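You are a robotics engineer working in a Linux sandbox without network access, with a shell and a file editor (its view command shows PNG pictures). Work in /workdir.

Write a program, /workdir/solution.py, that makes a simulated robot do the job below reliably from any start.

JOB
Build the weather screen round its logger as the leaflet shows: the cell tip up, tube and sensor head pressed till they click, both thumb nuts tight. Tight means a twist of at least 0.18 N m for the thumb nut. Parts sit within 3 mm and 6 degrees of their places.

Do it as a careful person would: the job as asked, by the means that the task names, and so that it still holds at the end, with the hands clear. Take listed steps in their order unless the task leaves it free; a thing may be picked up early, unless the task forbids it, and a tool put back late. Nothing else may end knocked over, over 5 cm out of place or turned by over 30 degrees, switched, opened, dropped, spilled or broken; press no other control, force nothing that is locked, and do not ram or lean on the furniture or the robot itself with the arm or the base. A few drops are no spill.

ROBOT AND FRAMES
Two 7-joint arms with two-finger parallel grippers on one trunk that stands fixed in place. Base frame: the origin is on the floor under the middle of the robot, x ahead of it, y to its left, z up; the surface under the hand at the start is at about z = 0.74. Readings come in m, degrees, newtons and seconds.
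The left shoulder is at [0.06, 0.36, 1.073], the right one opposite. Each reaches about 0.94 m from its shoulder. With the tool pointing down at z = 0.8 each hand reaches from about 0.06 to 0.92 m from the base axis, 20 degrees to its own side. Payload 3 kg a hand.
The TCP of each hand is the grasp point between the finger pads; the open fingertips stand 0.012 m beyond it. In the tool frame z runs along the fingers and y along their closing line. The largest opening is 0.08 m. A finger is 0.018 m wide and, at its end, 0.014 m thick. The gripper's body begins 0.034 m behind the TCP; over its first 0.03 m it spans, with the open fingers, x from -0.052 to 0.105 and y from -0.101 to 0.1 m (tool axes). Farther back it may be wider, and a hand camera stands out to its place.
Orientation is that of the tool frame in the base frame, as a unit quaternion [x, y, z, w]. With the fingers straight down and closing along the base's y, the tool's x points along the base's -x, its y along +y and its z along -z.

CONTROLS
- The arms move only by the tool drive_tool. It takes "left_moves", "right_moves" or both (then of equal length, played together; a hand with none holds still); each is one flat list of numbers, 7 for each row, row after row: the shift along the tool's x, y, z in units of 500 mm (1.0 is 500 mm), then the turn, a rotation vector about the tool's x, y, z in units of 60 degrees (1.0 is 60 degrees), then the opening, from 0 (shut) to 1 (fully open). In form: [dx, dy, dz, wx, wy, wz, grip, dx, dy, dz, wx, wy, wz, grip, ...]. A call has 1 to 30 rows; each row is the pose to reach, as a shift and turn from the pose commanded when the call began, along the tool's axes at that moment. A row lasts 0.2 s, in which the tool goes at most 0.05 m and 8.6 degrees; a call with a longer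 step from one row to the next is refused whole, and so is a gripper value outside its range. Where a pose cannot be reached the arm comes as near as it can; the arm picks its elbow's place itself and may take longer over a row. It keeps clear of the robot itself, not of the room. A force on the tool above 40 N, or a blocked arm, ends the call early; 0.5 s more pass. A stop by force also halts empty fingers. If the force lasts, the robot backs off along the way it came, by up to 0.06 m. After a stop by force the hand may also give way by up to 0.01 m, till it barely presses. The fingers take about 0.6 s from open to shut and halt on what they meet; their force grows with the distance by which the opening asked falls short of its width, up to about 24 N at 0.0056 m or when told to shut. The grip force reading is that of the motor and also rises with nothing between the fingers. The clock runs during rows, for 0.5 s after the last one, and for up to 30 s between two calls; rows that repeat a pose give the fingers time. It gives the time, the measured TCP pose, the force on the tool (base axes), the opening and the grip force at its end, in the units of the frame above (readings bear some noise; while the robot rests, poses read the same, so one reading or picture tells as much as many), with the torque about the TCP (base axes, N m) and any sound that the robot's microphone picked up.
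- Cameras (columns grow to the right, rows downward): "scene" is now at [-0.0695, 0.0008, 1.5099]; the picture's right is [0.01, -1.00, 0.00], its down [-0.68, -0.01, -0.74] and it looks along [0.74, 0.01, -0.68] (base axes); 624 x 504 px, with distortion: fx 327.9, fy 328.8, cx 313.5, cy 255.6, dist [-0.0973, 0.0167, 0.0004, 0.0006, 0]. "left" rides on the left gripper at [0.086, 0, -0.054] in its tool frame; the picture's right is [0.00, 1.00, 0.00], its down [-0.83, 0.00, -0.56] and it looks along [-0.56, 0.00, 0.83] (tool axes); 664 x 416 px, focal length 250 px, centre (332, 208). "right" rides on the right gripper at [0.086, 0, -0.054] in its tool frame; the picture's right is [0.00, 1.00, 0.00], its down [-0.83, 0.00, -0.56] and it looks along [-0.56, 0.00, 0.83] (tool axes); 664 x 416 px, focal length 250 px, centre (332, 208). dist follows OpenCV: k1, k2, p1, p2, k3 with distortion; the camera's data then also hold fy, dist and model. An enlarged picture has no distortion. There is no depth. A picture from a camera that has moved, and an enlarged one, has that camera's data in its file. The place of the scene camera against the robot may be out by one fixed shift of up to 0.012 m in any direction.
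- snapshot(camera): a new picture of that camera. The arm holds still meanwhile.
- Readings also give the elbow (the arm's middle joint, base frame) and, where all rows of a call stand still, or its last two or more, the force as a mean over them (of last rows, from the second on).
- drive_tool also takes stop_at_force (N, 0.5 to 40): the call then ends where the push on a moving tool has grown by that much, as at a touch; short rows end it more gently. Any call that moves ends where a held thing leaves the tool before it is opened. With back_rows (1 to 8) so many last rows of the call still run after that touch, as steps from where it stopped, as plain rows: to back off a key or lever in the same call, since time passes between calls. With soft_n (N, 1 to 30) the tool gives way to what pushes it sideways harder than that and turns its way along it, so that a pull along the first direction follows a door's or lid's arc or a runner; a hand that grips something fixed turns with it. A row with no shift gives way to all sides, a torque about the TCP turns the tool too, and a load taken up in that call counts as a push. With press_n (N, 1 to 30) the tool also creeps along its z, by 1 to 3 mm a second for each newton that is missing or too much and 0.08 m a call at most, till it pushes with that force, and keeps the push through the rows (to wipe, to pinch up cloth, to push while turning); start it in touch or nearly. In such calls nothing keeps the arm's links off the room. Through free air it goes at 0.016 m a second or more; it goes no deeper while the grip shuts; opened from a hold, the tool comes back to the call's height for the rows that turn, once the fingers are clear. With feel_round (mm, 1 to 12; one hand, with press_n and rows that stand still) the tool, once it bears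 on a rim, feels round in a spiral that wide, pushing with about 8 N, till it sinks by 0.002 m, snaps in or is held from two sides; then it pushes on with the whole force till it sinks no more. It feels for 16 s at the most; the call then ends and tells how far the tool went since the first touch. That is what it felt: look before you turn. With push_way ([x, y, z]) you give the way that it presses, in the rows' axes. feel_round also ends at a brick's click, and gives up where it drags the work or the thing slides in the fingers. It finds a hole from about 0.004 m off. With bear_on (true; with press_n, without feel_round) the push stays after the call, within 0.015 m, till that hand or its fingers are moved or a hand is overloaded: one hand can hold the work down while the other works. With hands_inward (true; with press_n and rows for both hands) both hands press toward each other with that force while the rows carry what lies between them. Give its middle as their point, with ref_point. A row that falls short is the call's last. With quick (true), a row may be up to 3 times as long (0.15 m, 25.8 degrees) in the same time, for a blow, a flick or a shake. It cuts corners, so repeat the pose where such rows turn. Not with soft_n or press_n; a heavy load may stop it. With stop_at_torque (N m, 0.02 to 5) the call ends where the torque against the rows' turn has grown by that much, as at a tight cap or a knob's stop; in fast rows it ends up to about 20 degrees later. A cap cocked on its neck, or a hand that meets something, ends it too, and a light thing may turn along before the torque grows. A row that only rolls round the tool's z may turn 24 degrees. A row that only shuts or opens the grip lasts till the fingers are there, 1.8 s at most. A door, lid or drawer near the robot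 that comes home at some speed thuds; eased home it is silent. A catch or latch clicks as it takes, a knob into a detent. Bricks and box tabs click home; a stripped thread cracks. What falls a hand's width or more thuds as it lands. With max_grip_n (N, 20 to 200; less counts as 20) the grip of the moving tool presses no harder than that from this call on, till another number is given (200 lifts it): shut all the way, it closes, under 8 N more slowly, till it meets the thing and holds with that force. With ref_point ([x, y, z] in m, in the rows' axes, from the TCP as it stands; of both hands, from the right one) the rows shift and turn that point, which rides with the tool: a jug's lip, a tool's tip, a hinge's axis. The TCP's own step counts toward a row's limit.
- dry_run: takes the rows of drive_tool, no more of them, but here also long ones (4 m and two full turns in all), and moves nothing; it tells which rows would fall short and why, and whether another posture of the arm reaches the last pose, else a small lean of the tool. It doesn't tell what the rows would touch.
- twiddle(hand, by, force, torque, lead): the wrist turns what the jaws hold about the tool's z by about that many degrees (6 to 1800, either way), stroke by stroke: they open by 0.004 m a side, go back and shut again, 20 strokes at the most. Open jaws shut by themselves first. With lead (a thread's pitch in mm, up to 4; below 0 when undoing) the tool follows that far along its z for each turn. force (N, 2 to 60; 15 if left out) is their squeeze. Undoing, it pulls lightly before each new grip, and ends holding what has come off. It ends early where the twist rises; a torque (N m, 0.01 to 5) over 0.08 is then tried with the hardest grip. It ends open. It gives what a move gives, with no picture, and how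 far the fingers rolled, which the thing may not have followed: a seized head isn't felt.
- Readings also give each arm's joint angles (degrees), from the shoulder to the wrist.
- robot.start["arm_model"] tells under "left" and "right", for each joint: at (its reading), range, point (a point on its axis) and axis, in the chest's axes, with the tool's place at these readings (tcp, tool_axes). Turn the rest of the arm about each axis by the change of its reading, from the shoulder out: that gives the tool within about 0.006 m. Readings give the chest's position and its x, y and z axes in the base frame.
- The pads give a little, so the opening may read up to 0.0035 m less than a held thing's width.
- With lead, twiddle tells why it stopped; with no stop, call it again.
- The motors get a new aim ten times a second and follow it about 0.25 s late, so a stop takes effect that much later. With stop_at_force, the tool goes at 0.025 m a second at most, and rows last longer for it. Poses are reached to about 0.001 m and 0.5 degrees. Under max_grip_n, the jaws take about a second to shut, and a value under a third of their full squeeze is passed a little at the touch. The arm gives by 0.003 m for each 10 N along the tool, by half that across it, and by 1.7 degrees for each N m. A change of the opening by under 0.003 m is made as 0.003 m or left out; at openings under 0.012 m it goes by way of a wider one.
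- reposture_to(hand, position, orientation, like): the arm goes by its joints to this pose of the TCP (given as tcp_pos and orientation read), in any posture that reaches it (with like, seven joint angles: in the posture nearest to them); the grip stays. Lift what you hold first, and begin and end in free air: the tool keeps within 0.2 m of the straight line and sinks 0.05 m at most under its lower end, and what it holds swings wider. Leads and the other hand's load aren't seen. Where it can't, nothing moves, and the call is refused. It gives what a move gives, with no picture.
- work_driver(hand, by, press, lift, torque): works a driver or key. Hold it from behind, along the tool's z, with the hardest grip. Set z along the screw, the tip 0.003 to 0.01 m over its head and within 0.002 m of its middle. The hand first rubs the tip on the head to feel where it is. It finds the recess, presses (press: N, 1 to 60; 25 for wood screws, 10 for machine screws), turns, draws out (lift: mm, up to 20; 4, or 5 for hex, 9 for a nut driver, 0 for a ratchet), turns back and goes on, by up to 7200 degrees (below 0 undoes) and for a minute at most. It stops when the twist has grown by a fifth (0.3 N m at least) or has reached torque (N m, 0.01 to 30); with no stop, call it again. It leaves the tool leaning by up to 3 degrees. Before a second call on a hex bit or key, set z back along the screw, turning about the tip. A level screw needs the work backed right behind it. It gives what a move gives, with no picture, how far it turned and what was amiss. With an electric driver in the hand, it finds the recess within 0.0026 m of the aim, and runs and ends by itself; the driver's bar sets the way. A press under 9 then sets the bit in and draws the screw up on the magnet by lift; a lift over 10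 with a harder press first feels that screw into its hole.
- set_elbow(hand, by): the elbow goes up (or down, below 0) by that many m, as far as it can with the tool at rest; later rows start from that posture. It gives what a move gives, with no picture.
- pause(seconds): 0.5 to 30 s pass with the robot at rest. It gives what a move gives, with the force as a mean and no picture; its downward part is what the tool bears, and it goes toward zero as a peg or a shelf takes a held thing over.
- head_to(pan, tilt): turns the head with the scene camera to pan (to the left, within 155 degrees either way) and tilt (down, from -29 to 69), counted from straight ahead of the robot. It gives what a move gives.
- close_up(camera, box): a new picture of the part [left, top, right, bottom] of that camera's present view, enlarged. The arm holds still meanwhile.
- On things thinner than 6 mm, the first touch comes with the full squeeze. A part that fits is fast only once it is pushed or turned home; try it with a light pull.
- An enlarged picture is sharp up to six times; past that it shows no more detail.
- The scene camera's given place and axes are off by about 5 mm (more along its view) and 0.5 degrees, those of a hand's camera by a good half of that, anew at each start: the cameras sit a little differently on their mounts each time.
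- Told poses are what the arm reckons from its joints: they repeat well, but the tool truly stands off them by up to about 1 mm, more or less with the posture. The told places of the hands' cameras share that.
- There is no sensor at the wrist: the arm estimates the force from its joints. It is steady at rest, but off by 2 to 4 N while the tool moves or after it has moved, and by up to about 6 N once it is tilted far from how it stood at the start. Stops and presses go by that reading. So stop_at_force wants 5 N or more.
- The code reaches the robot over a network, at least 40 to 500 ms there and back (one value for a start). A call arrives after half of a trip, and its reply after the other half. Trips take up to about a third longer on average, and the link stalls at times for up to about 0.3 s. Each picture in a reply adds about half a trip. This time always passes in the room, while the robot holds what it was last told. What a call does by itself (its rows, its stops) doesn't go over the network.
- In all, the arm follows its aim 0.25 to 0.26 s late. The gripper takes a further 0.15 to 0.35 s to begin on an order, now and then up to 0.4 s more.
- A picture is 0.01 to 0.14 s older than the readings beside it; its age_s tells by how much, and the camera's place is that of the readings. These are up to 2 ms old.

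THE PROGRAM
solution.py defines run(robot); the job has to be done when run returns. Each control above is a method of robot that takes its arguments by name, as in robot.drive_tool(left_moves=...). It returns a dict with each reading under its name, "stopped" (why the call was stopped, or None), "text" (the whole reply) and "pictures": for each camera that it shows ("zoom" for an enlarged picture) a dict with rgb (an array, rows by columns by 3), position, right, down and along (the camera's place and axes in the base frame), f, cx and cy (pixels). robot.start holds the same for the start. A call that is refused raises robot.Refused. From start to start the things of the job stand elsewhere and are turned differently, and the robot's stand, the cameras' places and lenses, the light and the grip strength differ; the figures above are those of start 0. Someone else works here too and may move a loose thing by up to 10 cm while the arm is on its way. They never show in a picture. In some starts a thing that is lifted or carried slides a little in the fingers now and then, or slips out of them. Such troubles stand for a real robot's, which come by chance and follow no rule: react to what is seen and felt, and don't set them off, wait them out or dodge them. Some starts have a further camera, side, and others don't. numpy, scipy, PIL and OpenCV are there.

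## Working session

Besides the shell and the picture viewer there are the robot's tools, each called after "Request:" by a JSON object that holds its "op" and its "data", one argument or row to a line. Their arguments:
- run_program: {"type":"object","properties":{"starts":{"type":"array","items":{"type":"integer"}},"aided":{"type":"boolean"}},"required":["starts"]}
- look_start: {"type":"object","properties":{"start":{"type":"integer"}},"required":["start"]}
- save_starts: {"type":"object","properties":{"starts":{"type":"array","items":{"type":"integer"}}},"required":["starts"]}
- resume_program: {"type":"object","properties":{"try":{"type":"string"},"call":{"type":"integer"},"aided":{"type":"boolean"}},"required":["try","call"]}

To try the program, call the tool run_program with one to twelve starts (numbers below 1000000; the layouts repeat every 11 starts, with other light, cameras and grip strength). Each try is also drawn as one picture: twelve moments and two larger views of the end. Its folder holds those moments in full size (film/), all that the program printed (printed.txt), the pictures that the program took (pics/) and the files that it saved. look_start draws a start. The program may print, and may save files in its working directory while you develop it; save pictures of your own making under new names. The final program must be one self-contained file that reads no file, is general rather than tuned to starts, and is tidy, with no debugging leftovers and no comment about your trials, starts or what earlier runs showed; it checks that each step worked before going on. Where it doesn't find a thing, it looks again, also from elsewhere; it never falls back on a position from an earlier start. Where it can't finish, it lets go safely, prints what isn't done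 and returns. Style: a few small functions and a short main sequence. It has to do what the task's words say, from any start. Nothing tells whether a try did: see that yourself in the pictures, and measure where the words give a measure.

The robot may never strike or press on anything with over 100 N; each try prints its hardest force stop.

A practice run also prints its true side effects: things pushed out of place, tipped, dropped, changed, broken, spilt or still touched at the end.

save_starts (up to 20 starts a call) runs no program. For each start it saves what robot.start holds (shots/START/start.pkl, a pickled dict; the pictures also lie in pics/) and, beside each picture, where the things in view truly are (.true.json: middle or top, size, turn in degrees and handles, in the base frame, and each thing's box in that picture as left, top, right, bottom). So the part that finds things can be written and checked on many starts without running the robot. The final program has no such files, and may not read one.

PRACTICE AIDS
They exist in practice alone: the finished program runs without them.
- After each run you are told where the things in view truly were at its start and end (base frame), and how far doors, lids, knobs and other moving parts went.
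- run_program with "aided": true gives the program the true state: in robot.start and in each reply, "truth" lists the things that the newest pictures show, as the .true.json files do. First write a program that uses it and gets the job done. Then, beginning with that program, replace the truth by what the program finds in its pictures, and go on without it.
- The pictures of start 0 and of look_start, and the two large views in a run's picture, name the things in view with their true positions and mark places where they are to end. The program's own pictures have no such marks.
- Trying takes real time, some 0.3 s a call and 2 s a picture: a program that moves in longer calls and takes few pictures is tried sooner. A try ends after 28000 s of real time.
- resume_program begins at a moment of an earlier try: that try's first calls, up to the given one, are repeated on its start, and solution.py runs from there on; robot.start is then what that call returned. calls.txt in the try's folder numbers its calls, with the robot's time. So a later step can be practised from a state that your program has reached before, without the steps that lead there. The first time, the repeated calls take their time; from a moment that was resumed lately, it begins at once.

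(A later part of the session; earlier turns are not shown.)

```bash
cd /workdir && ls dev runs && cat dev/build.sh && cat dev/a_parts.py
```

```text
dev:
a_parts.py
b_seeing.py
base_left.pkl
base_right.pkl
build.sh
c_hands.py
clean.py
d_job.py
dbg.py
e1.py
e2.py
e3.py
e4.py
e5.py
e5lib.py
e6.py
e7.py
fit0.py
last.sh
lib0.py
lib1.py
load.py
m_base.py
m_parts.py
meas.py
mont.py
p1_vision.py
show.py
survey_data.py
t1.py
t2.py
t3.py
t4.py
t5.py
t6.py
t7.py
x_data.py
x_debug.py

runs:
002_start0
003_start0
004_start0
005_start0
006_start0
007_start0
008_start0
009_start0
010_start0
011_start1
011_start10
011_start2
011_start3
011_start4
011_start5
011_start6
011_start7
011_start8
011_start9
012_start11
012_start14
012_start17
012_start18
012_start20
013_start22
013_start25
cd /workdir; cat dev/a_parts.py dev/b_seeing.py dev/c_hands.py dev/d_job.py > dev/clean.py
if [ "$1" = clean ]; then cp dev/clean.py solution.py; else cat dev/clean.py dev/x_debug.py $1 > solution.py; fi
python -c "import solution" && wc -l dev/clean.py
"""Builds the weather screen round its logger.

Every part is a turned solid of known profile. The hand cameras find it by its colour and measure it
by fitting its outline: on the table, in the fingers, and again once it is in place. While one hand
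sets a part, the other watches from the side. Lengths are in metres, tables in millimetres.
"""
import itertools
from collections import namedtuple
from functools import cached_property

import cv2
import numpy as np
from scipy.optimize import least_squares
from scipy.spatial.transform import Rotation as Rot

MM = 0.001
DEG = np.pi / 180
X, Y, Z = np.eye(3)
LEVEL = Rot.identity()


class Setback(Exception):
    """A step did not work out."""


def unit(v):
    return v / np.maximum(np.linalg.norm(v, axis=-1, keepdims=True), 1e-12)


def turn(axis, degrees):
    return Rot.from_rotvec(axis * degrees * DEG)


def heading(v):
    return np.arctan2(v[1], v[0]) / DEG


def span(a, b):
    """Level distance between two points."""
    return float(np.hypot(a[0] - b[0], a[1] - b[1]))


def half_turn(degrees):
    """The same line's angle, between -90 and 90 degrees."""
    return (degrees + 90) % 180 - 90


# ---------------------------------------------------------------- the parts

class Solid:
    """A turned solid. The profile (r, z) runs out along the bottom, up the wall and in along the top;
    creases are the numbers of those corners that show as lines also inside the outline."""

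    def __init__(self, profile, creases=()):
        self.rz = np.array(profile, float) * MM
        self.creases = creases
        step = np.roll(self.rz, -1, 0) - self.rz
        self.normals = unit(np.c_[step[:, 1], -step[:, 0]])
        self.radius, self.height = self.rz.max(0)
        self.grid = np.zeros((int(self.height * 1e4) + 4, int(self.radius * 1e4) + 3), np.uint8)
        cv2.fillPoly(self.grid, [np.rint(self.rz * 1e4 + [0, 1]).astype(np.int32)], 1)

    def contains(self, p):
        row = np.clip(p[..., 2] * 1e4 + 1.5, 0, self.grid.shape[0] - 1).astype(int)
        col = np.clip(np.hypot(p[..., 0], p[..., 1]) * 1e4, 0, self.grid.shape[1] - 1).astype(int)
        return self.grid[row, col] > 0

    def edges(self, eye):
        """Rows of (point, tangent, outward normal) on the lines that show from the eye."""
        far, ahead = np.hypot(eye[0], eye[1]), np.arctan2(eye[1], eye[0])
        rows = []
        for k, (r, z) in enumerate(self.rz):
            (r2, z2), pair = self.rz[(k + 1) % len(self.rz)], self.normals[[k - 1, k]]
            if r > 0:
                a = np.linspace(0, 2 * np.pi, int(np.clip(r * 5000, 16, 90)), endpoint=False)
                facing = pair[:, :1] * (far * np.cos(a) - r) + pair[:, 1:] * (eye[2] - z) > 0
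                convex = pair[0, 0] * pair[1, 1] > pair[0, 1] * pair[1, 0]
                a = ahead + a[(facing[0] != facing[1]) & convex | facing.all(0) & (k in self.creases)]
                out, (nr, nz) = np.c_[np.cos(a), np.sin(a), 0 * a], unit(pair.sum(0))
                rows.append(np.stack([out * r + z * Z, np.cross(Z, out), out * nr + nz * Z], 1))
            nr, nz = pair[1]
            count = min(int(np.hypot(r2 - r, z2 - z) / MM), 50)
            cosine = (r - nz / nr * (eye[2] - z)) / max(far, 1e-6) if nr > 0.1 else 2
            if abs(cosine) < 1 and count > 1:
                a = ahead + np.repeat([1, -1], count) * np.arccos(cosine)
                s = np.tile((np.arange(count) + 0.5) / count, 2)[:, None]
                out = np.c_[np.cos(a), np.sin(a), 0 * a]
                along = out * (r2 - r) + (z2 - z) * Z
                rows.append(np.stack([out * r + z * Z + s * along, unit(along), out * nr + nz * Z], 1))
        return np.concatenate(rows)


TABLE, BOARD = 0.74, 9 * MM
ROD_X, ROD_TOP, DISC_TOP, PLATE_TOP = 43 * MM, 136.5 * MM, 31 * MM, 14.6 * MM
SKIRT = [(53, 12.2), (65, 0), (67.6, 0), (67.6, 1), (54.2, 14.6)]
ROD = Solid([(0, 0), (3, 0), (3, 104), (1.9, 105.5), (0, 105.5)])
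SOLIDS = {
    'base': Solid([(0, 28.3), (56, 28.3), (56, 31), (15, 31), (15, 52.5), (10.7, 52.5), (10.7, 31), (0, 31)]),
    'ring': Solid([(25.7, 12.2)] + SKIRT + [(28.6, 14.6), (28.6, 23.4), (25.7, 23.4)], creases=(5,)),
    'roof': Solid([(0, 12.2)] + SKIRT + [(19.2, 14.6), (19.2, 38), (0, 38)], creases=(5,)),
    'spacer': Solid([(3.4, 0), (6.5, 0), (7, 0.5), (7, 15.5), (6.5, 16), (3.4, 16)]),
    'tube': Solid([(0, 0), (9, 0), (10, 1), (10, 83), (12.4, 83), (12.4, 87.3), (10, 87.3), (10, 95), (0, 95)]),
    'cell': Solid([(0, 0), (6.5, 0), (7.25, 0.8), (7.25, 23.3), (6.2, 24.3), (0, 24.3)]),
    'head': Solid([(0, 0), (13, 0), (13.4, 0.4), (13.4, 22.2), (12.4, 23.2), (0, 23.2)]),
    'nut': Solid([(0, 0), (7.5, 0), (7.5, 23.4), (12.2, 23.4), (12.8, 24), (12.8, 36), (11.8, 37), (0, 37)]),
}
# The height (mm) at which a part shows its colour best.
SHOWS_AT = {'base': 31, 'ring': 13, 'roof': 13, 'spacer': 12, 'head': 20, 'cell': 20, 'tube': 85, 'nut': 34}
# Colours as logarithms: lightness against the table, red against green, blue against green.
TINTS = {
    'spacer': (-1.0, 0, -0.02), 'head': (-0.15, 0, 0.02), 'cell': (-0.45, 0.22, 0.3), 'nut': (-0.4, -0.33, 0.45),
    'tube': (-0.7, 0.6, -0.62), 'white': (0.45, 0, 0), 'board': (0.1, 0.17, -0.24), 'table': (-0.2, -0.3, 0),
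}
# How a part is held, in mm: the TCP's height over its bottom, the width between the fingers, how much
# wider they open to take it and to leave it, and how deep they put it on at the most.
Grip = namedtuple('Grip', 'height width take leave depth')
GRIPS = {
    'spacer': Grip(18, 13, 18, 5.5, 20), 'ring': Grip(30.3, 56, 20, 11, 41), 'roof': Grip(39, 37.5, 22, 9, 30),
    'tube': Grip(102, 19, 20, 9, 30), 'cell': Grip(29.3, 13.5, 18, 10, 30), 'head': Grip(25, 26, 18, 10, 30),
    'nut': Grip(38, 24.5, 15, 11, 30),
}
# The leaflet, in mm from the middle of the base's bottom: each part's place along the rods' line, the
# height of its bottom when it is home, and the height of its bottom when it begins to go on.
Step = namedtuple('Step', 'kind x home mouth')
STOREY = 18.3


def spacers(storey):
    return [Step('spacer', x, 31 + STOREY * storey, 136.5) for x in (-43, 43)]


LEAFLET = [step for k in range(4) for step in spacers(k) + [Step('ring', 0, 35 + STOREY * k, 124.3)]]
LEAFLET += [Step('tube', 0, 30.7, 52.5), Step('cell', 0, 111, 125.7), Step('head', 0, 117.5, 135.3)]
LEAFLET += spacers(4) + [Step('roof', 0, 35 + STOREY * 4, 124.3)]
LEAFLET += [Step('nut', x, 129, 136.5) for x in (-43, 43)]


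class Thing:
    """A part at a pose: pos is the middle of its bottom, and its x runs through the rods' holes.
    Its pieces are solids at their offsets; the base gains one for each part that is put on."""

    def __init__(self, kind, pos, rot=LEVEL, pieces=None):
        self.kind, self.pos, self.rot, self.solid = kind, np.array(pos, float), rot, SOLIDS[kind]
        rods = [(ROD, side * ROD_X * X + DISC_TOP * Z) for side in (1, -1) if kind == 'base']
        self.pieces = pieces or [(self.solid, 0 * Z)] + rods
        self.wide = kind in ('base', 'ring', 'roof')

    @property
    def axis(self):
        return self.rot.apply(Z)

    @property
    def yaw(self):
        return heading(self.rot.apply(X))

    @property
    def pivot(self):
        """The point just under its top, about which it would turn in the fingers."""
        return self.world((self.solid.height - 4 * MM) * Z)

    def world(self, local):
        return self.pos + local @ self.rot.as_matrix().T

    def local(self, points):
        return (points - self.pos) @ self.rot.as_matrix()

    def at(self, pos, rot):
        return Thing(self.kind, pos, rot, self.pieces)

    def moved(self, step, axes=LEVEL):
        """Shifted by step[:3] and turned about its pivot by step[3:], both along the given axes."""
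        spin = Rot.from_rotvec(axes.apply(step[3:]))
        return self.at(self.pivot + axes.apply(step[:3]) + spin.apply(self.pos - self.pivot), spin * self.rot)

    def contains(self, points):
        local = self.local(points)
        return np.any([solid.contains(local - at) for solid, at in self.pieces], 0)

    def edges(self, eye):
        rows = [solid.edges(self.local(eye) - at) + [at, 0 * Z, 0 * Z] for solid, at in self.pieces]
        if self.kind in ('ring', 'roof'):
            a = np.linspace(0, 2 * np.pi, 24, endpoint=False)
            out = np.c_[np.cos(a), np.sin(a), 0 * a]
            rows += [np.stack([out * 3.35 * MM + [x, 0, PLATE_TOP], np.cross(Z, out), 0 * out + Z], 1)
                     for x in (ROD_X, -ROD_X)]
        return np.concatenate(rows)
```

```bash
cd /workdir && cat dev/b_seeing.py
```

```text
# ---------------------------------------------------------------- seeing

class View:
    """A hand camera's picture. mount is how that camera sits off its told place (shift, turn);
    hands are the (position, orientation, boxes) of what stands in its way; white is its colour cast."""

    def __init__(self, picture, mount=np.zeros(6), hands=(), white=np.zeros(3)):
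        self.picture, self.hands, self.f = picture, hands, picture['f']
        self.centre = np.array([picture['cx'], picture['cy']]) - 0.5
        self.image = cv2.GaussianBlur(picture['rgb'].astype(np.float32), (0, 0), 0.7)
        self.log = np.log(self.image + 10) - np.float32(white)
        self.told = Rot.from_matrix(np.array([picture[k] for k in ('right', 'down', 'along')]).T)
        self.remount(mount)

    def remount(self, mount):
        self.eye = self.picture['position'] + self.told.apply(mount[:3])
        self.axes = (self.told * Rot.from_rotvec(mount[3:])).as_matrix()

    def project(self, points):
        q = (points - self.eye) @ self.axes
        return q[..., :2] / np.maximum(q[..., 2:], 0.005) * self.f + self.centre

    def scale(self, point):
        """Pixels to a millimetre at that point."""
        return self.f * MM / max((point - self.eye) @ self.axes[:, 2], 0.02)

    @cached_property
    def tints(self):
        """For each pixel, the number of the nearest colour in TINTS."""
        red, green, blue = self.log.transpose(2, 0, 1)
        table = red - green <= np.percentile(red - green, 25)
        colour = np.stack([green - np.median(green[table]), red - green, blue - green], -1)
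        return np.argmin([np.linalg.norm((colour - tint) * [0.5, 1, 1], axis=-1) for tint in TINTS.values()], 0)

    def mask(self, name):
        return np.float32(self.tints == list(TINTS).index(name if name in TINTS else 'white'))

    def frames(self, uv):
        return ((uv > 3) & (uv < np.array(self.image.shape[1::-1]) - 4)).all(-1)

    def shows(self, points):
        """Whether the points lie in the picture, with no hand in front of them."""
        shown = self.frames(self.project(points))
        for pos, rot, boxes in self.hands:
            eye, rays = rot.inv().apply(self.eye - pos), (points - self.eye) @ rot.as_matrix() + 1e-9
            for low, high in boxes:
                a, b = (low - eye) / rays, (high - eye) / rays
                enter, leave = np.minimum(a, b).max(-1), np.maximum(a, b).min(-1)
                shown &= (enter > leave) | (enter < 0) | (enter > 1)
        return shown


def sample(image, uv):
    grid = uv.astype(np.float32).reshape(-1, uv.shape[-2], 2)
    values = cv2.remap(image, grid, None, cv2.INTER_LINEAR, borderMode=cv2.BORDER_REPLICATE)
    return values.reshape(uv.shape[:-1] + image.shape[2:])


def outline(view, thing, others=()):
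    """The thing's lines that nothing hides: points in its own axes, and their normals in the picture."""
    local, tangent, outward = thing.edges(view.eye).transpose(1, 0, 2)
    start = thing.world(local + 0.4 * MM * outward)
    keep = view.shows(start)
    rays = start[keep, None] + unit(view.eye - start[keep])[:, None] * np.arange(1, 140, 1.5)[:, None] * MM
    near = [t for t in (thing, *others) if span(t.pos, thing.pos) < 0.2]
    keep[keep] = ~np.any([t.contains(rays).any(1) for t in near], 0)
    along = unit(view.project(thing.world(local + 1e-4 * tangent)) - view.project(thing.world(local)))
    return local[keep], along[keep, ::-1] * [1, -1]


def steps_over(**ranges):
    """All combinations of shifts (x, y, z, in mm) and turns (rx, ry, rz, in degrees), each (limit, step)."""
    values = []
    for name, size in zip(('x', 'y', 'z', 'rx', 'ry', 'rz'), (MM,) * 3 + (DEG,) * 3):
        limit, step = ranges.get(name, (0, 1))
        values.append(np.arange(-limit, limit + step / 2, step) * size)
    return np.array(list(itertools.product(*values)))


def search(views, thing, steps, coarse, others=(), axes=LEVEL):
    """Of the given steps (shift, turn), the one that lays the thing's outline best on the pictures."""
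    spins = Rot.from_rotvec(axes.apply(steps[:, 3:])).as_matrix().transpose(0, 2, 1)
    pivots = (thing.pivot + axes.apply(steps[:, :3]))[:, None]
    score = -0.03 * ((steps / (steps.max(0) + 1e-9)) ** 2).sum(1)
    for view in views:
        local, normal = (a[::1 + len(a) // 250] for a in outline(view, thing, others))
        if len(local) > 7:
            uv = view.project((thing.world(local) - thing.pivot) @ spins + pivots)
            width = max(1.0, 0.7 * coarse * view.scale(thing.pivot))
            smooth = cv2.GaussianBlur(view.log, (0, 0), width / 2)
            change = np.linalg.norm(sample(smooth, uv + width * normal) - sample(smooth, uv - width * normal), axis=-1)
            score += (np.tanh(change / 0.5) * view.frames(uv)).mean(1)
    return thing.moved(steps[score.argmax()], axes)


def match(view, thing, lines, reach):
    """The picture's edges within reach pixels of the thing's lines, as (point, normal, pixel)."""
    local, normal = lines
    uv, s = view.project(thing.world(local)), np.arange(-reach - 1.5, reach + 1.6, 0.5)
    across = uv[:, None] + s[:, None] * normal[:, None]
    beside = (normal[:, ::-1] * [1, -1])[:, None]
    colour = np.mean([sample(view.image, across + k * beside) for k in (-1.5, 0, 1.5)], 0)
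    slope, s = np.linalg.norm(colour[:, 4:] - colour[:, :-4], axis=2), s[3:-3]
    before, here, after = slope[:, :-2], slope[:, 1:-1], slope[:, 2:]
    peaks = here * (here >= before) * (here >= after) * (here > 9)
    pick = np.arange(len(uv)), (peaks * np.exp(-(s / reach) ** 2)).argmax(1)
    bend = np.minimum(before[pick] - 2 * here[pick] + after[pick], -1e-6)
    offset = s[pick[1]] + 0.25 * (before[pick] - after[pick]) / bend
    found = (peaks[pick] > 0) & view.frames(uv)
    return local[found], normal[found], (uv + offset[:, None] * normal)[found]


def misfit(view, thing, edges):
    local, normal, seen = edges
    return ((view.project(thing.world(local)) - seen) * normal).sum(1)


def tempered(errors, scale):
    """Errors whose squares grow only slowly beyond scale, so that stray edges count little."""
    return np.sign(errors) * np.sqrt(np.log1p((errors / scale) ** 2))


def refine(views, thing, slack, others=(), axes=LEVEL):
    """Fits the outline; slack is how far (3 in mm, 3 in degrees) the pose may be out along the axes.
    Gives the thing and the share of its outline that lies on edges."""
    slack, x = np.array(slack) * np.repeat([MM, DEG], 3), np.zeros(6)
    sights = [(v, outline(v, thing, others), v.scale(thing.pivot)) for v in views]
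    sights = [sight for sight in sights if len(sight[1][0]) > 11]
    if not sights:
        return thing, 0.0
    for mm in (2.0, 1.2, 0.7, 0.4, 0.4):
        reaches = [max(mm * pixels, 1 + 1.5 * mm) for _, _, pixels in sights]
        found = [(view, match(view, thing.moved(x * slack, axes), lines, reach), reach, len(lines[0]))
                 for (view, lines, _), reach in zip(sights, reaches)]

        def errors(x):
            trial = thing.moved(x * slack, axes)
            return np.concatenate([x] + [tempered(misfit(view, trial, edges), reach / 3) * mm * np.sqrt(250 / count)
                                         for view, edges, reach, count in found])
        x = least_squares(errors, x, max_nfev=10).x
    thing = thing.moved(x * slack, axes)
    return thing, np.mean([(abs(misfit(view, thing, edges)) < reach / 2).sum() / count
                           for view, edges, reach, count in found])


def blobs(view, kind, ground):
    """Places on the ground, at that height, where the picture has the colour and size of the kind."""
    radius, height = SOLIDS[kind].radius, SHOWS_AT[kind] * MM
    middle = view.eye + view.axes[:, 2] * (ground - view.eye[2]) / view.axes[2, 2]
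    offsets = np.arange(-0.3, 0.3, radius / 5)
    plane = np.stack(np.meshgrid(middle[0] + offsets, middle[1] + offsets, [ground + height]), -1)[:, :, 0]
    ink = cv2.GaussianBlur(view.mask(kind), (0, 0), view.scale(middle) * radius / MM / 10)
    ink, seen = sample(ink, view.project(plane)), np.float32(view.shows(plane))
    r = np.hypot(*np.mgrid[-9:10, -9:10]) / 5

    def mean(kernel):
        kernel = np.float32(kernel / kernel.sum())
        cover = cv2.filter2D(seen, -1, kernel)
        return cv2.filter2D(ink * seen, -1, kernel) / np.maximum(cover, 0.01), cover
    (inner, cover), (outer, _) = mean((r < 0.95) & (r >= 0.4 * (radius > 0.03))), mean((r > 1.15) & (r < 1.8))
    contrast = (inner - outer) * (cover > 0.8)
    peaks = (contrast >= cv2.dilate(contrast, np.ones((11, 11)))) & (contrast > 0.35)
    return plane[peaks][np.argsort(-contrast[peaks])] - height * Z


def with_yaw(view, thing):
    """Turns a ring or roof so that its holes lie on the two dark spots, a base so that its rods show."""
    yaws = np.arange(-180, 0, 1.0)
    line = np.c_[np.cos(yaws * DEG), np.sin(yaws * DEG), 0 * yaws] * ROD_X
    if thing.kind == 'base':
        points = thing.pos + np.stack([line, -line])[:, :, None] + np.arange(34, 134, 4)[:, None] * MM * Z
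        side = unit(np.cross(points - view.eye, Z)) * 5.5 * MM
        here, left, right = (sample(view.log, view.project(points + k * side)) for k in (0, 1, -1))
        score = np.tanh(np.minimum(*(np.linalg.norm(here - s, axis=-1) for s in (left, right))) / 0.3).mean((0, 2))
    else:
        points = thing.pos + np.stack([line, -line]) + PLATE_TOP * Z
        light = sample(view.log, view.project(points))[..., 0].ravel()
        dark = (np.minimum(np.roll(light, 9), np.roll(light, -9)) - light).reshape(2, -1)
        score = (np.maximum(dark, 0) * view.shows(points)).sum(0)
        score = score + np.roll(score, 1) + np.roll(score, -1)
    return thing.at(thing.pos, turn(Z, yaws[score.argmax()]))


def standing(view, thing, others=(), slack=1.0):
    """Measures a part that stands near where it is thought to be, at a height known to slack mm."""
    step = 2 if thing.wide else 1
    thing = search([view], thing, steps_over(x=(10 * step, step), y=(10 * step, step)), step, others)
    if thing.wide:
        thing = with_yaw(view, refine([view], thing, [5, 5, slack, 0, 0, 0], others)[0])
    lean = 1.5 * (thing.kind == 'tube')
    return refine([view], thing, [5, 5, slack, lean, lean, 5 * thing.wide], others)


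def circle(view, image, thing, radius, height):
    """The image's values on a level circle round the thing's axis."""
    a = np.linspace(0, 2 * np.pi, 24, endpoint=False)
    return sample(image, view.project(thing.world(np.c_[np.cos(a) * radius, np.sin(a) * radius, 0 * a + height])))


def looks_right(view, thing):
    """Whether the thing has its kind's colour; a ring also has a hole where the roof has none."""
    body, middle = (circle(view, view.mask(thing.kind), thing, share * thing.solid.radius, SHOWS_AT[thing.kind] * MM)
                    for share in (0.7, 0.15))
    return body.mean() > 0.5 and (not thing.wide or (middle.mean() > 0.5) == (thing.kind == 'roof'))


def parts_in(view, kind, table, others):
    """The parts of that kind that stand in the picture, on the table or on a board."""
    found = []
    for place in blobs(view, kind, table + BOARD / 2)[:30]:
        thing = Thing(kind, place)
        board, bare = (circle(view, view.mask(name), thing, thing.solid.radius + 9 * MM, 0).mean()
                       for name in ('board', 'table'))
        thing.pos[2] = table + BOARD * (board > 0.5 * bare and not thing.wide)
        thing, quality = standing(view, thing, others)
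        if board + bare > 0.45 and quality > (0.45 if kind == 'tube' else 0.6) and looks_right(view, thing):
            found.append((quality, thing))
    return found


def aligned(view, base, part=None):
    """Shifts the view so that it shows the base just where that is reckoned to be; says how well it fits."""
    others = [part] if part else []
    seen = search([view], base, steps_over(y=(4, 1), x=(4, 1), z=(2, 1)), 1, others)
    seen, quality = refine([view], seen, [1.5, 1.5, 1, 0.2, 0.2, 0.5], others)
    view.eye = base.world(seen.local(view.eye))
    view.axes = (base.rot * seen.rot.inv()).as_matrix() @ view.axes
    return quality


def calibrate(views, base):
    """How the camera sits on its mount, and where the base is, from views of it from several sides."""
    slack, x = np.array([5, 5, 5, 1, 1, 1, 20, 20, 20, 0, 0, 10]) * np.tile(np.repeat([MM, DEG], 3), 2), np.zeros(12)
    fits = [standing(view, base, slack=5)[0] for view in views]
    for reach in (3.0, 2.0, 1.5):
        edges = [match(view, fit, outline(view, fit), reach) for view, fit in zip(views, fits)]

        def errors(x, loose=1):
            for view in views:
                view.remount((x * slack)[:6])
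            trial = base.moved((x * slack)[6:])
            return np.concatenate([x] + [tempered(misfit(v, trial, e), loose * reach / 3) for v, e in zip(views, edges)])
        x = least_squares(errors, least_squares(errors, x, args=(8,)).x).x
        fits = [base.moved((x * slack)[6:])] * len(views)
    quality = (abs(errors(x)[12:]) < 1).sum() / sum(len(outline(view, fits[0])[0]) for view in views)
    return (x * slack)[:6], fits[0], quality
```

```bash
cd /workdir && cat dev/c_hands.py
```

```text
# ---------------------------------------------------------------- the hands

FULL_OPENING = 80 * MM


def pointing(yaw, pitch):
    """The tool straight down, then pitched forward about its closing line and turned about the upright."""
    return turn(Z, yaw) * turn(Y, -pitch) * turn(Y, 180)


def hand_boxes(width):
    """Fingers, palm and camera as boxes (low corner, high corner) in the tool's axes."""
    y = width / 2 / MM
    finger = np.array([[(-6, y, 4), (6, y + 15, 12)], [(-9.5, y, -12), (9.5, y + 15, 8.5)],
                       [(-11, y + 6, -19), (11, y + 19, -12)], [(-12, y + 10, -36), (12, y + 29, -19)]])
    body = [[(-35, -102, -160), (35, 102, -35)], [(35, -25, -90), (105, 25, -35)]]
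    return np.sort(np.concatenate([finger, finger * [1, -1, 1], body]), axis=1) * MM


def clearance(pos, rot, width, things, ground):
    """How near the hand at that pose comes to the things, or twice as near as it comes to the ground."""
    share = np.array(list(itertools.product(np.linspace(0, 1, 4), np.linspace(0, 1, 9), [1])))
    points = pos + rot.apply(np.concatenate([low + share * (high - low) for low, high in hand_boxes(width)]))
    gap = 2 * (points[:, 2].min() - ground)
    for thing in things:
        for solid, at in thing.pieces if span(thing.pos, pos) < 0.2 else ():
            offset = points - thing.world(at)
            beside, above = np.hypot(offset[:, :1], offset[:, 1:2]) - solid.rz[:, 0], offset[:, 2:] - solid.rz[:, 1]
            gap = min(gap, np.maximum(beside, above).min())
    return gap


class Hand:
    """One arm with its gripper and camera. held is the part in its fingers, in the tool's axes."""

    def __init__(self, robot, side):
        self.robot, self.side, self.sign = robot, side, 1 if side == 'left' else -1
        self.shoulder = np.array([0.06, 0.36 * self.sign, 1.073])
        self.mount, self.white, self.held, self.clicked = np.zeros(6), np.zeros(3), None, False
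        self.read(robot.start)
        self.opening = self.width
        self.lens = robot.start['pictures'][side]
        self.eye = self.rot.inv().apply(self.lens['position'] - self.pos)
        self.gaze = self.rot.inv() * View(self.lens).told

    def read(self, reply):
        self.pos = np.array(reply[self.side + '_tcp_pos'])
        self.rot = Rot.from_quat(reply[self.side + '_orientation'])
        self.width = reply[self.side + '_grip_width']
        self.clicked |= any(line.startswith('heard') and ('snap' in line or 'click' in line)
                            for line in reply['text'].splitlines())
        return reply

    @property
    def part(self):
        return self.held.at(self.pos + self.rot.apply(self.held.pos), self.rot * self.held.rot)

    @part.setter
    def part(self, thing):
        self.held = thing.at(self.rot.inv().apply(thing.pos - self.pos), self.rot.inv() * thing.rot)

    def spare_reach(self, pos, rot):
        """How much farther the arm could stretch at that pose."""
        wrist = pos - 0.207 * rot.apply(Z) - self.shoulder
        along = wrist @ rot.apply(Z)
        return 0.718 - np.hypot(along, np.sqrt(wrist @ wrist - along ** 2) - 0.088)

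    def drive(self, pos=None, rot=None, step=45 * MM, rest=1, **options):
        """One straight move from the measured pose, with some rows of rest at its end."""
        shift = self.rot.inv().apply(0 * Z if pos is None else pos - self.pos)
        spin = 0 * Z if rot is None else (self.rot.inv() * rot).as_rotvec() / DEG
        count = int(np.clip(np.ceil(max(np.linalg.norm(shift) / step, np.linalg.norm(spin) / 8)), 1, 30 - rest))
        shares = np.minimum(np.arange(1, count + rest + 1) / count, 1)
        rows = [[*shift * s / 0.5, *spin * s / 60, min(self.opening / FULL_OPENING, 1)] for s in shares]
        reply = self.read(self.robot.drive_tool(**{self.side + '_moves': np.ravel(rows).tolist()}, **options))
        if self.held and abs(self.width / MM - GRIPS[self.held.kind].width) > 4:
            raise Setback(f'the {self.held.kind} slipped in the fingers')
        return reply

    def move(self, pos, rot=None, within=2 * MM):
        """Goes through free air till the tool is that near the pose."""
        rot = self.rot if rot is None else rot
        for _ in range(4):
            miss = np.linalg.norm(pos - self.pos) + 0.05 * (rot * self.rot.inv()).magnitude()
            if miss < within:
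                return
            stopped = self.drive(pos, rot, rest=2)['stopped']
        if np.linalg.norm(pos - self.pos) > within + 3 * MM:
            raise Setback(f'the {self.side} hand did not get where it was sent ({stopped})')

    def travel(self, pos, rot, height):
        """Up to the height, across, and down to the pose."""
        if span(pos, self.pos) > 15 * MM or (rot * self.rot.inv()).magnitude() > 8 * DEG:
            self.move(self.pos + max(height - self.pos[2], 0) * Z, within=10 * MM)
            self.move(pos + max(height - pos[2], 0) * Z, rot, within=6 * MM)
        self.move(pos, rot)

    def grip(self, opening):
        self.opening = opening
        self.held = None if opening else self.held
        self.drive(rest=0)

    def lower(self, by, step, force=10):
        """Goes straight down till it meets that force; gives how far it came."""
        start = self.pos[2]
        self.drive(self.pos - by * Z, step=step, stop_at_force=force)
        return start - self.pos[2]

    def press(self, force):
        self.drive(self.pos - MM * Z, rest=12, press_n=force, push_way=self.rot.inv().apply(-Z).tolist())

    def viewpoint(self, point, distance, yaw, pitch, raised=0):
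        """The pose from which the camera sees the point, that many degrees from its axis toward the fingers."""
        rot = pointing(yaw, pitch)
        ray = (rot * self.gaze * turn(X, -raised)).apply(Z)
        return point - distance * ray - rot.apply(self.eye), rot

    def picture(self, point, field):
        """An enlarged picture that shows about field metres round the point, from top to bottom."""
        q = (self.rot * self.gaze).inv().apply(point - self.pos - self.rot.apply(self.eye)) - self.mount[:3]
        size = np.array(self.lens['rgb'].shape[1::-1])
        half = size / 2 * np.clip(field * self.lens['f'] / q[2] / size[1], 1 / 6, 0.98)
        middle = np.clip(q[:2] / q[2] * self.lens['f'] + [self.lens['cx'], self.lens['cy']], half, size - half)
        box = np.rint(np.r_[middle - half, middle + half]).astype(int).tolist()
        return self.robot.close_up(camera=self.side, box=box)['pictures']['zoom']
```

```bash
cd /workdir && cat dev/d_job.py
```

```text
# ---------------------------------------------------------------- the job

# Spots of the table that a hand looks at, y toward its own side, in the order in which it tries them.
SPOTS = [(0.66, 0.3), (0.87, 0.3), (0.76, 0.0), (0.6, 0.05), (0.9, 0.1), (0.58, 0.45), (0.86, 0.5)]
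# Views of the base for calibration: distance, yaw toward the other side, pitch.
ROUND_THE_BASE = [(0.32, 25, 5), (0.23, 70, 5), (0.23, 60, 35), (0.23, -20, 35), (0.25, -20, 5)]


class Job:
    """The two hands, the base with all that is on it, and the loose parts that have been seen."""

    def __init__(self, robot):
        self.robot, self.hands = robot, [Hand(robot, 'right'), Hand(robot, 'left')]
        self.base, self.loose = Thing('base', [0.76, 0, TABLE]), []

    @property
    def table(self):
        return self.base.pos[2]

    def other(self, hand):
        return self.hands[hand is self.hands[0]]

    def look(self, hand, point, field):
        hands = [(h.pos, h.rot, hand_boxes(h.width)) for h in self.hands]
        return View(hand.picture(point, field), hand.mount, hands, hand.white)

    def travel(self, hand, pos, rot):
        top = max(at[2] + solid.height for solid, at in self.base.pieces)
        hanging = max(25, GRIPS[hand.held.kind].height if hand.held else 0) * MM
        hand.travel(pos, rot, self.table + top + hanging + 20 * MM)

    def park(self, hand):
        hand.opening = FULL_OPENING
        self.travel(hand, np.array([0.55, 0.35 * hand.sign, self.table + 0.28]), pointing(0, 0))

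    def watch(self, hand):
        """Brings the hand to where it sees the top of the rods from the side, clear of the other."""
        hand.opening = FULL_OPENING
        self.travel(hand, *hand.viewpoint(self.base.world(ROD_TOP * Z), 0.4, -38 * hand.sign, 22, 9))

    def view_of(self, hand, spot):
        point = np.array([spot[0], spot[1] * hand.sign, self.table])
        yaw = heading(point - hand.shoulder)
        hand.opening = FULL_OPENING
        self.travel(hand, *hand.viewpoint(point, 0.37, yaw, -10 if span(point, hand.shoulder) < 0.83 else 0))
        return self.look(hand, point, 0.3)

    def find_base(self):
        for spot, hand in itertools.product(sorted(SPOTS, key=lambda s: span(s, self.base.pos)), self.hands):
            self.park(self.other(hand))
            view = self.view_of(hand, spot)
            fits = [standing(view, self.base.at(place, LEVEL), slack=5) for place in blobs(view, 'base', self.table)]
            base, quality = max(fits, key=lambda fit: fit[1], default=(None, 0))
            if quality > 0.45:
                self.base = base
                return
        raise Setback('the base was not found')

    def calibrate(self, hand):
        self.park(self.other(hand))
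        middle, views = self.base.world(0.07 * Z), []
        for distance, yaw, pitch in ROUND_THE_BASE:
            self.travel(hand, *hand.viewpoint(middle, distance, -hand.sign * yaw, pitch))
            views.append(self.look(hand, middle, 0.19))
        hand.mount, self.base, quality = calibrate(views, self.base)
        if quality < 0.5:
            raise Setback(f'the {hand.side} camera could not be calibrated')
        white = np.median([circle(view, view.log, self.base, 30 * MM, DISC_TOP) for view in views], (0, 1))
        hand.white = hand.white + white - white[1]

    def survey(self, hand, spot):
        """Looks at a spot of the table and brings the list of loose parts there up to date."""
        view = self.view_of(hand, spot)
        self.loose = [t for t in self.loose if not view.shows(t.world(t.solid.radius * np.r_[[X, -X, Y, -Y]])).all()]
        found = [fit for kind in GRIPS for fit in parts_in(view, kind, self.table, [self.base])]
        for _, thing in sorted(found, key=lambda fit: -fit[0]):
            if all(span(thing.pos, t.pos) > 0.7 * (thing.solid.radius + t.solid.radius) for t in self.loose + [self.base]):
                self.loose.append(thing)

    # ------------------------------------------------------------ taking a part

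    def strain(self, hand, pos, rot, width, things, ample):
        """How awkward that pose is for the hand; infinite where it cannot be had."""
        reach = min(hand.spare_reach(pos + up * Z, rot) for up in (0, 0.06))
        room = clearance(pos, rot, width * MM, things, self.table) if reach > 2 * MM else 0
        if room < 2 * MM:
            return np.inf
        askew = half_turn(heading(-rot.apply(X)) - heading(pos - hand.shoulder))
        return 3 * max(0, 1 - reach / 0.02) ** 2 + 5 * max(0, 1 - room / ample) ** 2 + (askew / 50) ** 2

    def plan(self, part, step):
        """The hand for this part and how it is turned at the part and at the base, or None."""
        grip, yaws = GRIPS[part.kind], np.arange(-80, 81, 8)
        take = part.world(grip.height * MM * Z)
        leave = self.base.world(np.array([step.x, 0, max(step.home, step.mouth - grip.depth) + grip.height]) * MM)
        things = [t for t in self.loose if t is not part] + [self.base]
        for hand in sorted(self.hands, key=lambda h: span(h.shoulder, take)):
            options = []
            for pitch in range(10, 41, 5):
                here = [pointing(yaw, pitch) for yaw in yaws]
                there = [pointing(half_turn(yaw + self.base.yaw - part.yaw), pitch) for yaw in yaws] if part.wide else here
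                first = [self.strain(hand, take, rot, grip.width + grip.take, things, 16 * MM) for rot in here]
                second = [self.strain(hand, leave, rot, grip.width + grip.leave, [self.base], 6 * MM) for rot in there]
                for i, j in zip(range(len(yaws)), range(len(yaws)) if part.wide else itertools.repeat(np.argmin(second))):
                    options.append((first[i] + second[j] + ((pitch - 15) / 20) ** 2, here[i], there[j]))
            cost, here, there = min(options, key=lambda option: option[0])
            if cost < np.inf:
                return hand, here, there

    def choose(self, step):
        """The part for this step that is nearest to the base and can be taken; looks round if none is known."""
        for spot, hand in [(None, None)] + list(itertools.product(SPOTS, self.hands)):
            if spot:
                self.watch(self.other(hand))
                self.survey(hand, spot)
            for part in sorted(self.loose, key=lambda t: span(t.pos, self.base.pos)):
                plan = part.kind == step.kind and self.plan(part, step)
                if plan:
                    return part, *plan
        raise Setback(f'no {step.kind} was found within reach')

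    def field(self, thing):
        return max(thing.solid.height + 45 * MM, 2.2 * thing.solid.radius)

    def approach(self, step):
        """Brings a hand to just over a part, and looks again till that stays where it was seen."""
        grip = GRIPS[step.kind]
        for _ in range(6):
            part, hand, here, there = self.choose(step)
            self.watch(self.other(hand))
            hand.opening = (grip.width + grip.take) * MM
            self.travel(hand, part.world((part.solid.height + 24 * MM) * Z), here)
            self.loose.remove(part)
            view = self.look(hand, part.world(0.6 * part.solid.height * Z), self.field(part))
            seen, quality = standing(view, part, self.loose + [self.base], 0.5)
            if quality < 0.45:
                self.survey(hand, part.pos[:2] * [1, hand.sign])
            elif span(seen.pivot, part.pivot) > 7 * MM or abs(half_turn(seen.yaw - part.yaw)) > 4 * part.wide + 360 * (not part.wide):
                self.loose.append(seen)
            else:
                return seen, hand, there
        raise Setback(f'the {step.kind} did not stay where it was seen')

    def take(self, step):
        part, hand, there = self.approach(step)
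        grip = GRIPS[step.kind]
        point = part.world(grip.height * MM * Z)
        hand.move(np.r_[point[:2], hand.pos[2]], within=0.6 * MM)
        way = hand.pos[2] - point[2]
        if hand.lower(way, 4 * MM) < way - 2 * MM:
            raise Setback(f'the fingers met something on the way down to the {step.kind}')
        hand.grip(0)
        hand.part = part
        hand.drive(hand.pos + 0.03 * Z, step=8 * MM, rest=0)
        return hand, there

    # ------------------------------------------------------------ putting it on

    def seat(self, step, height):
        return Thing(step.kind, self.base.world(np.array([step.x, 0, height]) * MM), self.base.rot)

    def holding_at(self, hand, goal, rot):
        """The pose of the tool, near that orientation, in which the held part is at the goal."""
        part = rot * hand.held.rot
        rot = Rot.from_rotvec(np.cross(part.apply(Z), goal.axis)) * rot
        if goal.wide:
            rot = turn(Z, half_turn(goal.yaw - heading((rot * hand.held.rot).apply(X)))) * rot
        return goal.pos - rot.apply(hand.held.pos), rot

    def sight(self, hand):
        """Measures the held part against the base with both cameras; gives how far it was from its reckoned place."""
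        part = hand.part
        views = [self.look(h, part.world(0.2 * part.solid.height * Z), self.field(part)) for h in (hand, self.other(hand))]
        if [aligned(view, self.base, part) for view in views][1] < 0.3:
            raise Setback('the base is not where it was')
        seen = search(views, part, steps_over(x=(8, 1), z=(8, 1), ry=(15, 2.5)), 1, [self.base], hand.rot)
        hand.part, quality = refine(views, seen, [2, 1.5, 2, 1, 3, 1.5], [self.base], hand.rot)
        if quality < 0.3:
            raise Setback(f'the {part.kind} does not sit right in the fingers')

    def line_up(self, hand, step, rot):
        """Brings the held part to just over the place where it goes on."""
        top = max(at[2] + solid.height for solid, at in self.base.pieces) / MM
        self.travel(hand, *self.holding_at(hand, self.seat(step, top + 14), rot))
        self.sight(hand)
        hand.move(*self.holding_at(hand, self.seat(step, top + 8), hand.rot), within=1.2 * MM)
        goal = self.seat(step, step.mouth + 3.5)
        for _ in range(4):
            hand.move(*self.holding_at(hand, goal, hand.rot), within=0.5 * MM)
            self.sight(hand)
            if span(hand.part.pos, goal.pos) < 0.6 * MM and hand.part.axis @ goal.axis > np.cos(2 * DEG):
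                return

    def short_of(self, hand, height):
        return hand.part.pos[2] - self.table - height * MM

    def insert(self, hand, step, rot):
        """Lowers the held part onto its rod or into its socket, feeling its way."""
        end = max(step.home, step.mouth - GRIPS[step.kind].depth)
        for _ in range(4):
            self.line_up(hand, step, rot)
            hand.clicked = False
            hand.lower(self.short_of(hand, step.mouth - 5), 1.5 * MM)
            if self.short_of(hand, step.mouth - 5) < 1.5 * MM:
                hand.lower(self.short_of(hand, end), 3 * MM)
            if self.short_of(hand, end) < 4.5 * MM:
                return
            hand.move(hand.pos + (15 * MM - self.short_of(hand, step.mouth)) * Z)
        raise Setback(f'the {step.kind} did not go on')

    def let_go(self, hand):
        grip = GRIPS[hand.held.kind]
        above = hand.pos + 0.04 * Z
        hand.grip((grip.width + grip.leave) * MM)
        hand.move(above, within=5 * MM)

    def height_of(self, hand, step):
        """How high over its home the part of this step is seen, or None where it is not seen."""
        part = self.seat(step, step.home)
        for h in (self.other(hand), hand):
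            view = self.look(h, part.world(part.solid.height / 2 * Z), self.field(part))
            aligned(view, self.base, part)
            seen, quality = refine([view], part, [0.5, 0.5, 4, 1, 1, 1], [self.base])
            if quality > 0.4:
                return seen.pos[2] - part.pos[2]

    def fit(self, step):
        hand, rot = self.take(step)
        self.insert(hand, step, rot)
        if step.kind in ('tube', 'head') and not hand.clicked:
            hand.press(28)
            if not hand.clicked:
                raise Setback(f'the {step.kind} did not click')
        self.let_go(hand)
        height = self.height_of(hand, step)
        if height is None or abs(height) > 2 * MM:
            raise Setback(f'the {step.kind} is not home')
        self.base.pieces.append((SOLIDS[step.kind], np.array([step.x, 0, step.home]) * MM))

    def tighten(self, step):
        nut = self.seat(step, step.home)
        hand = min(self.hands, key=lambda h: span(h.shoulder, nut.pos))
        rot = pointing(heading(nut.pos - hand.shoulder), 0)
        self.watch(self.other(hand))
        hand.opening = 40 * MM
        self.travel(hand, nut.world(60 * MM * Z), rot)
        nut, _ = standing(self.look(hand, nut.pivot, self.field(nut)), nut, [self.base], 0.5)
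        hand.move(nut.world(60 * MM * Z), rot, within=0.5 * MM)
        hand.lower(21 * MM, 4 * MM)
        for _ in range(8):
            reply = hand.read(self.robot.twiddle(hand=hand.side, by=540, lead=1.0, torque=0.26, force=15))
            hand.opening = hand.width
            if 'torque' in (reply['stopped'] or ''):
                hand.move(hand.pos + 0.04 * Z)
                return
            hand.move(np.r_[nut.pos[:2], max(hand.pos[2], self.table + 162 * MM)], rot, within=0.7 * MM)
        raise Setback('the nut did not get tight')


def run(robot):
    job = Job(robot)
    try:
        job.find_base()
        for hand in job.hands:
            job.calibrate(hand)
            for spot in SPOTS[:2]:
                job.survey(hand, spot)
        for step in LEAFLET:
            job.fit(step)
        for step in LEAFLET[-2:]:
            job.tighten(step)
        for hand in job.hands:
            job.park(hand)
        print('The weather screen is built.')
    except Setback as setback:
        print('Not done:', setback)
```

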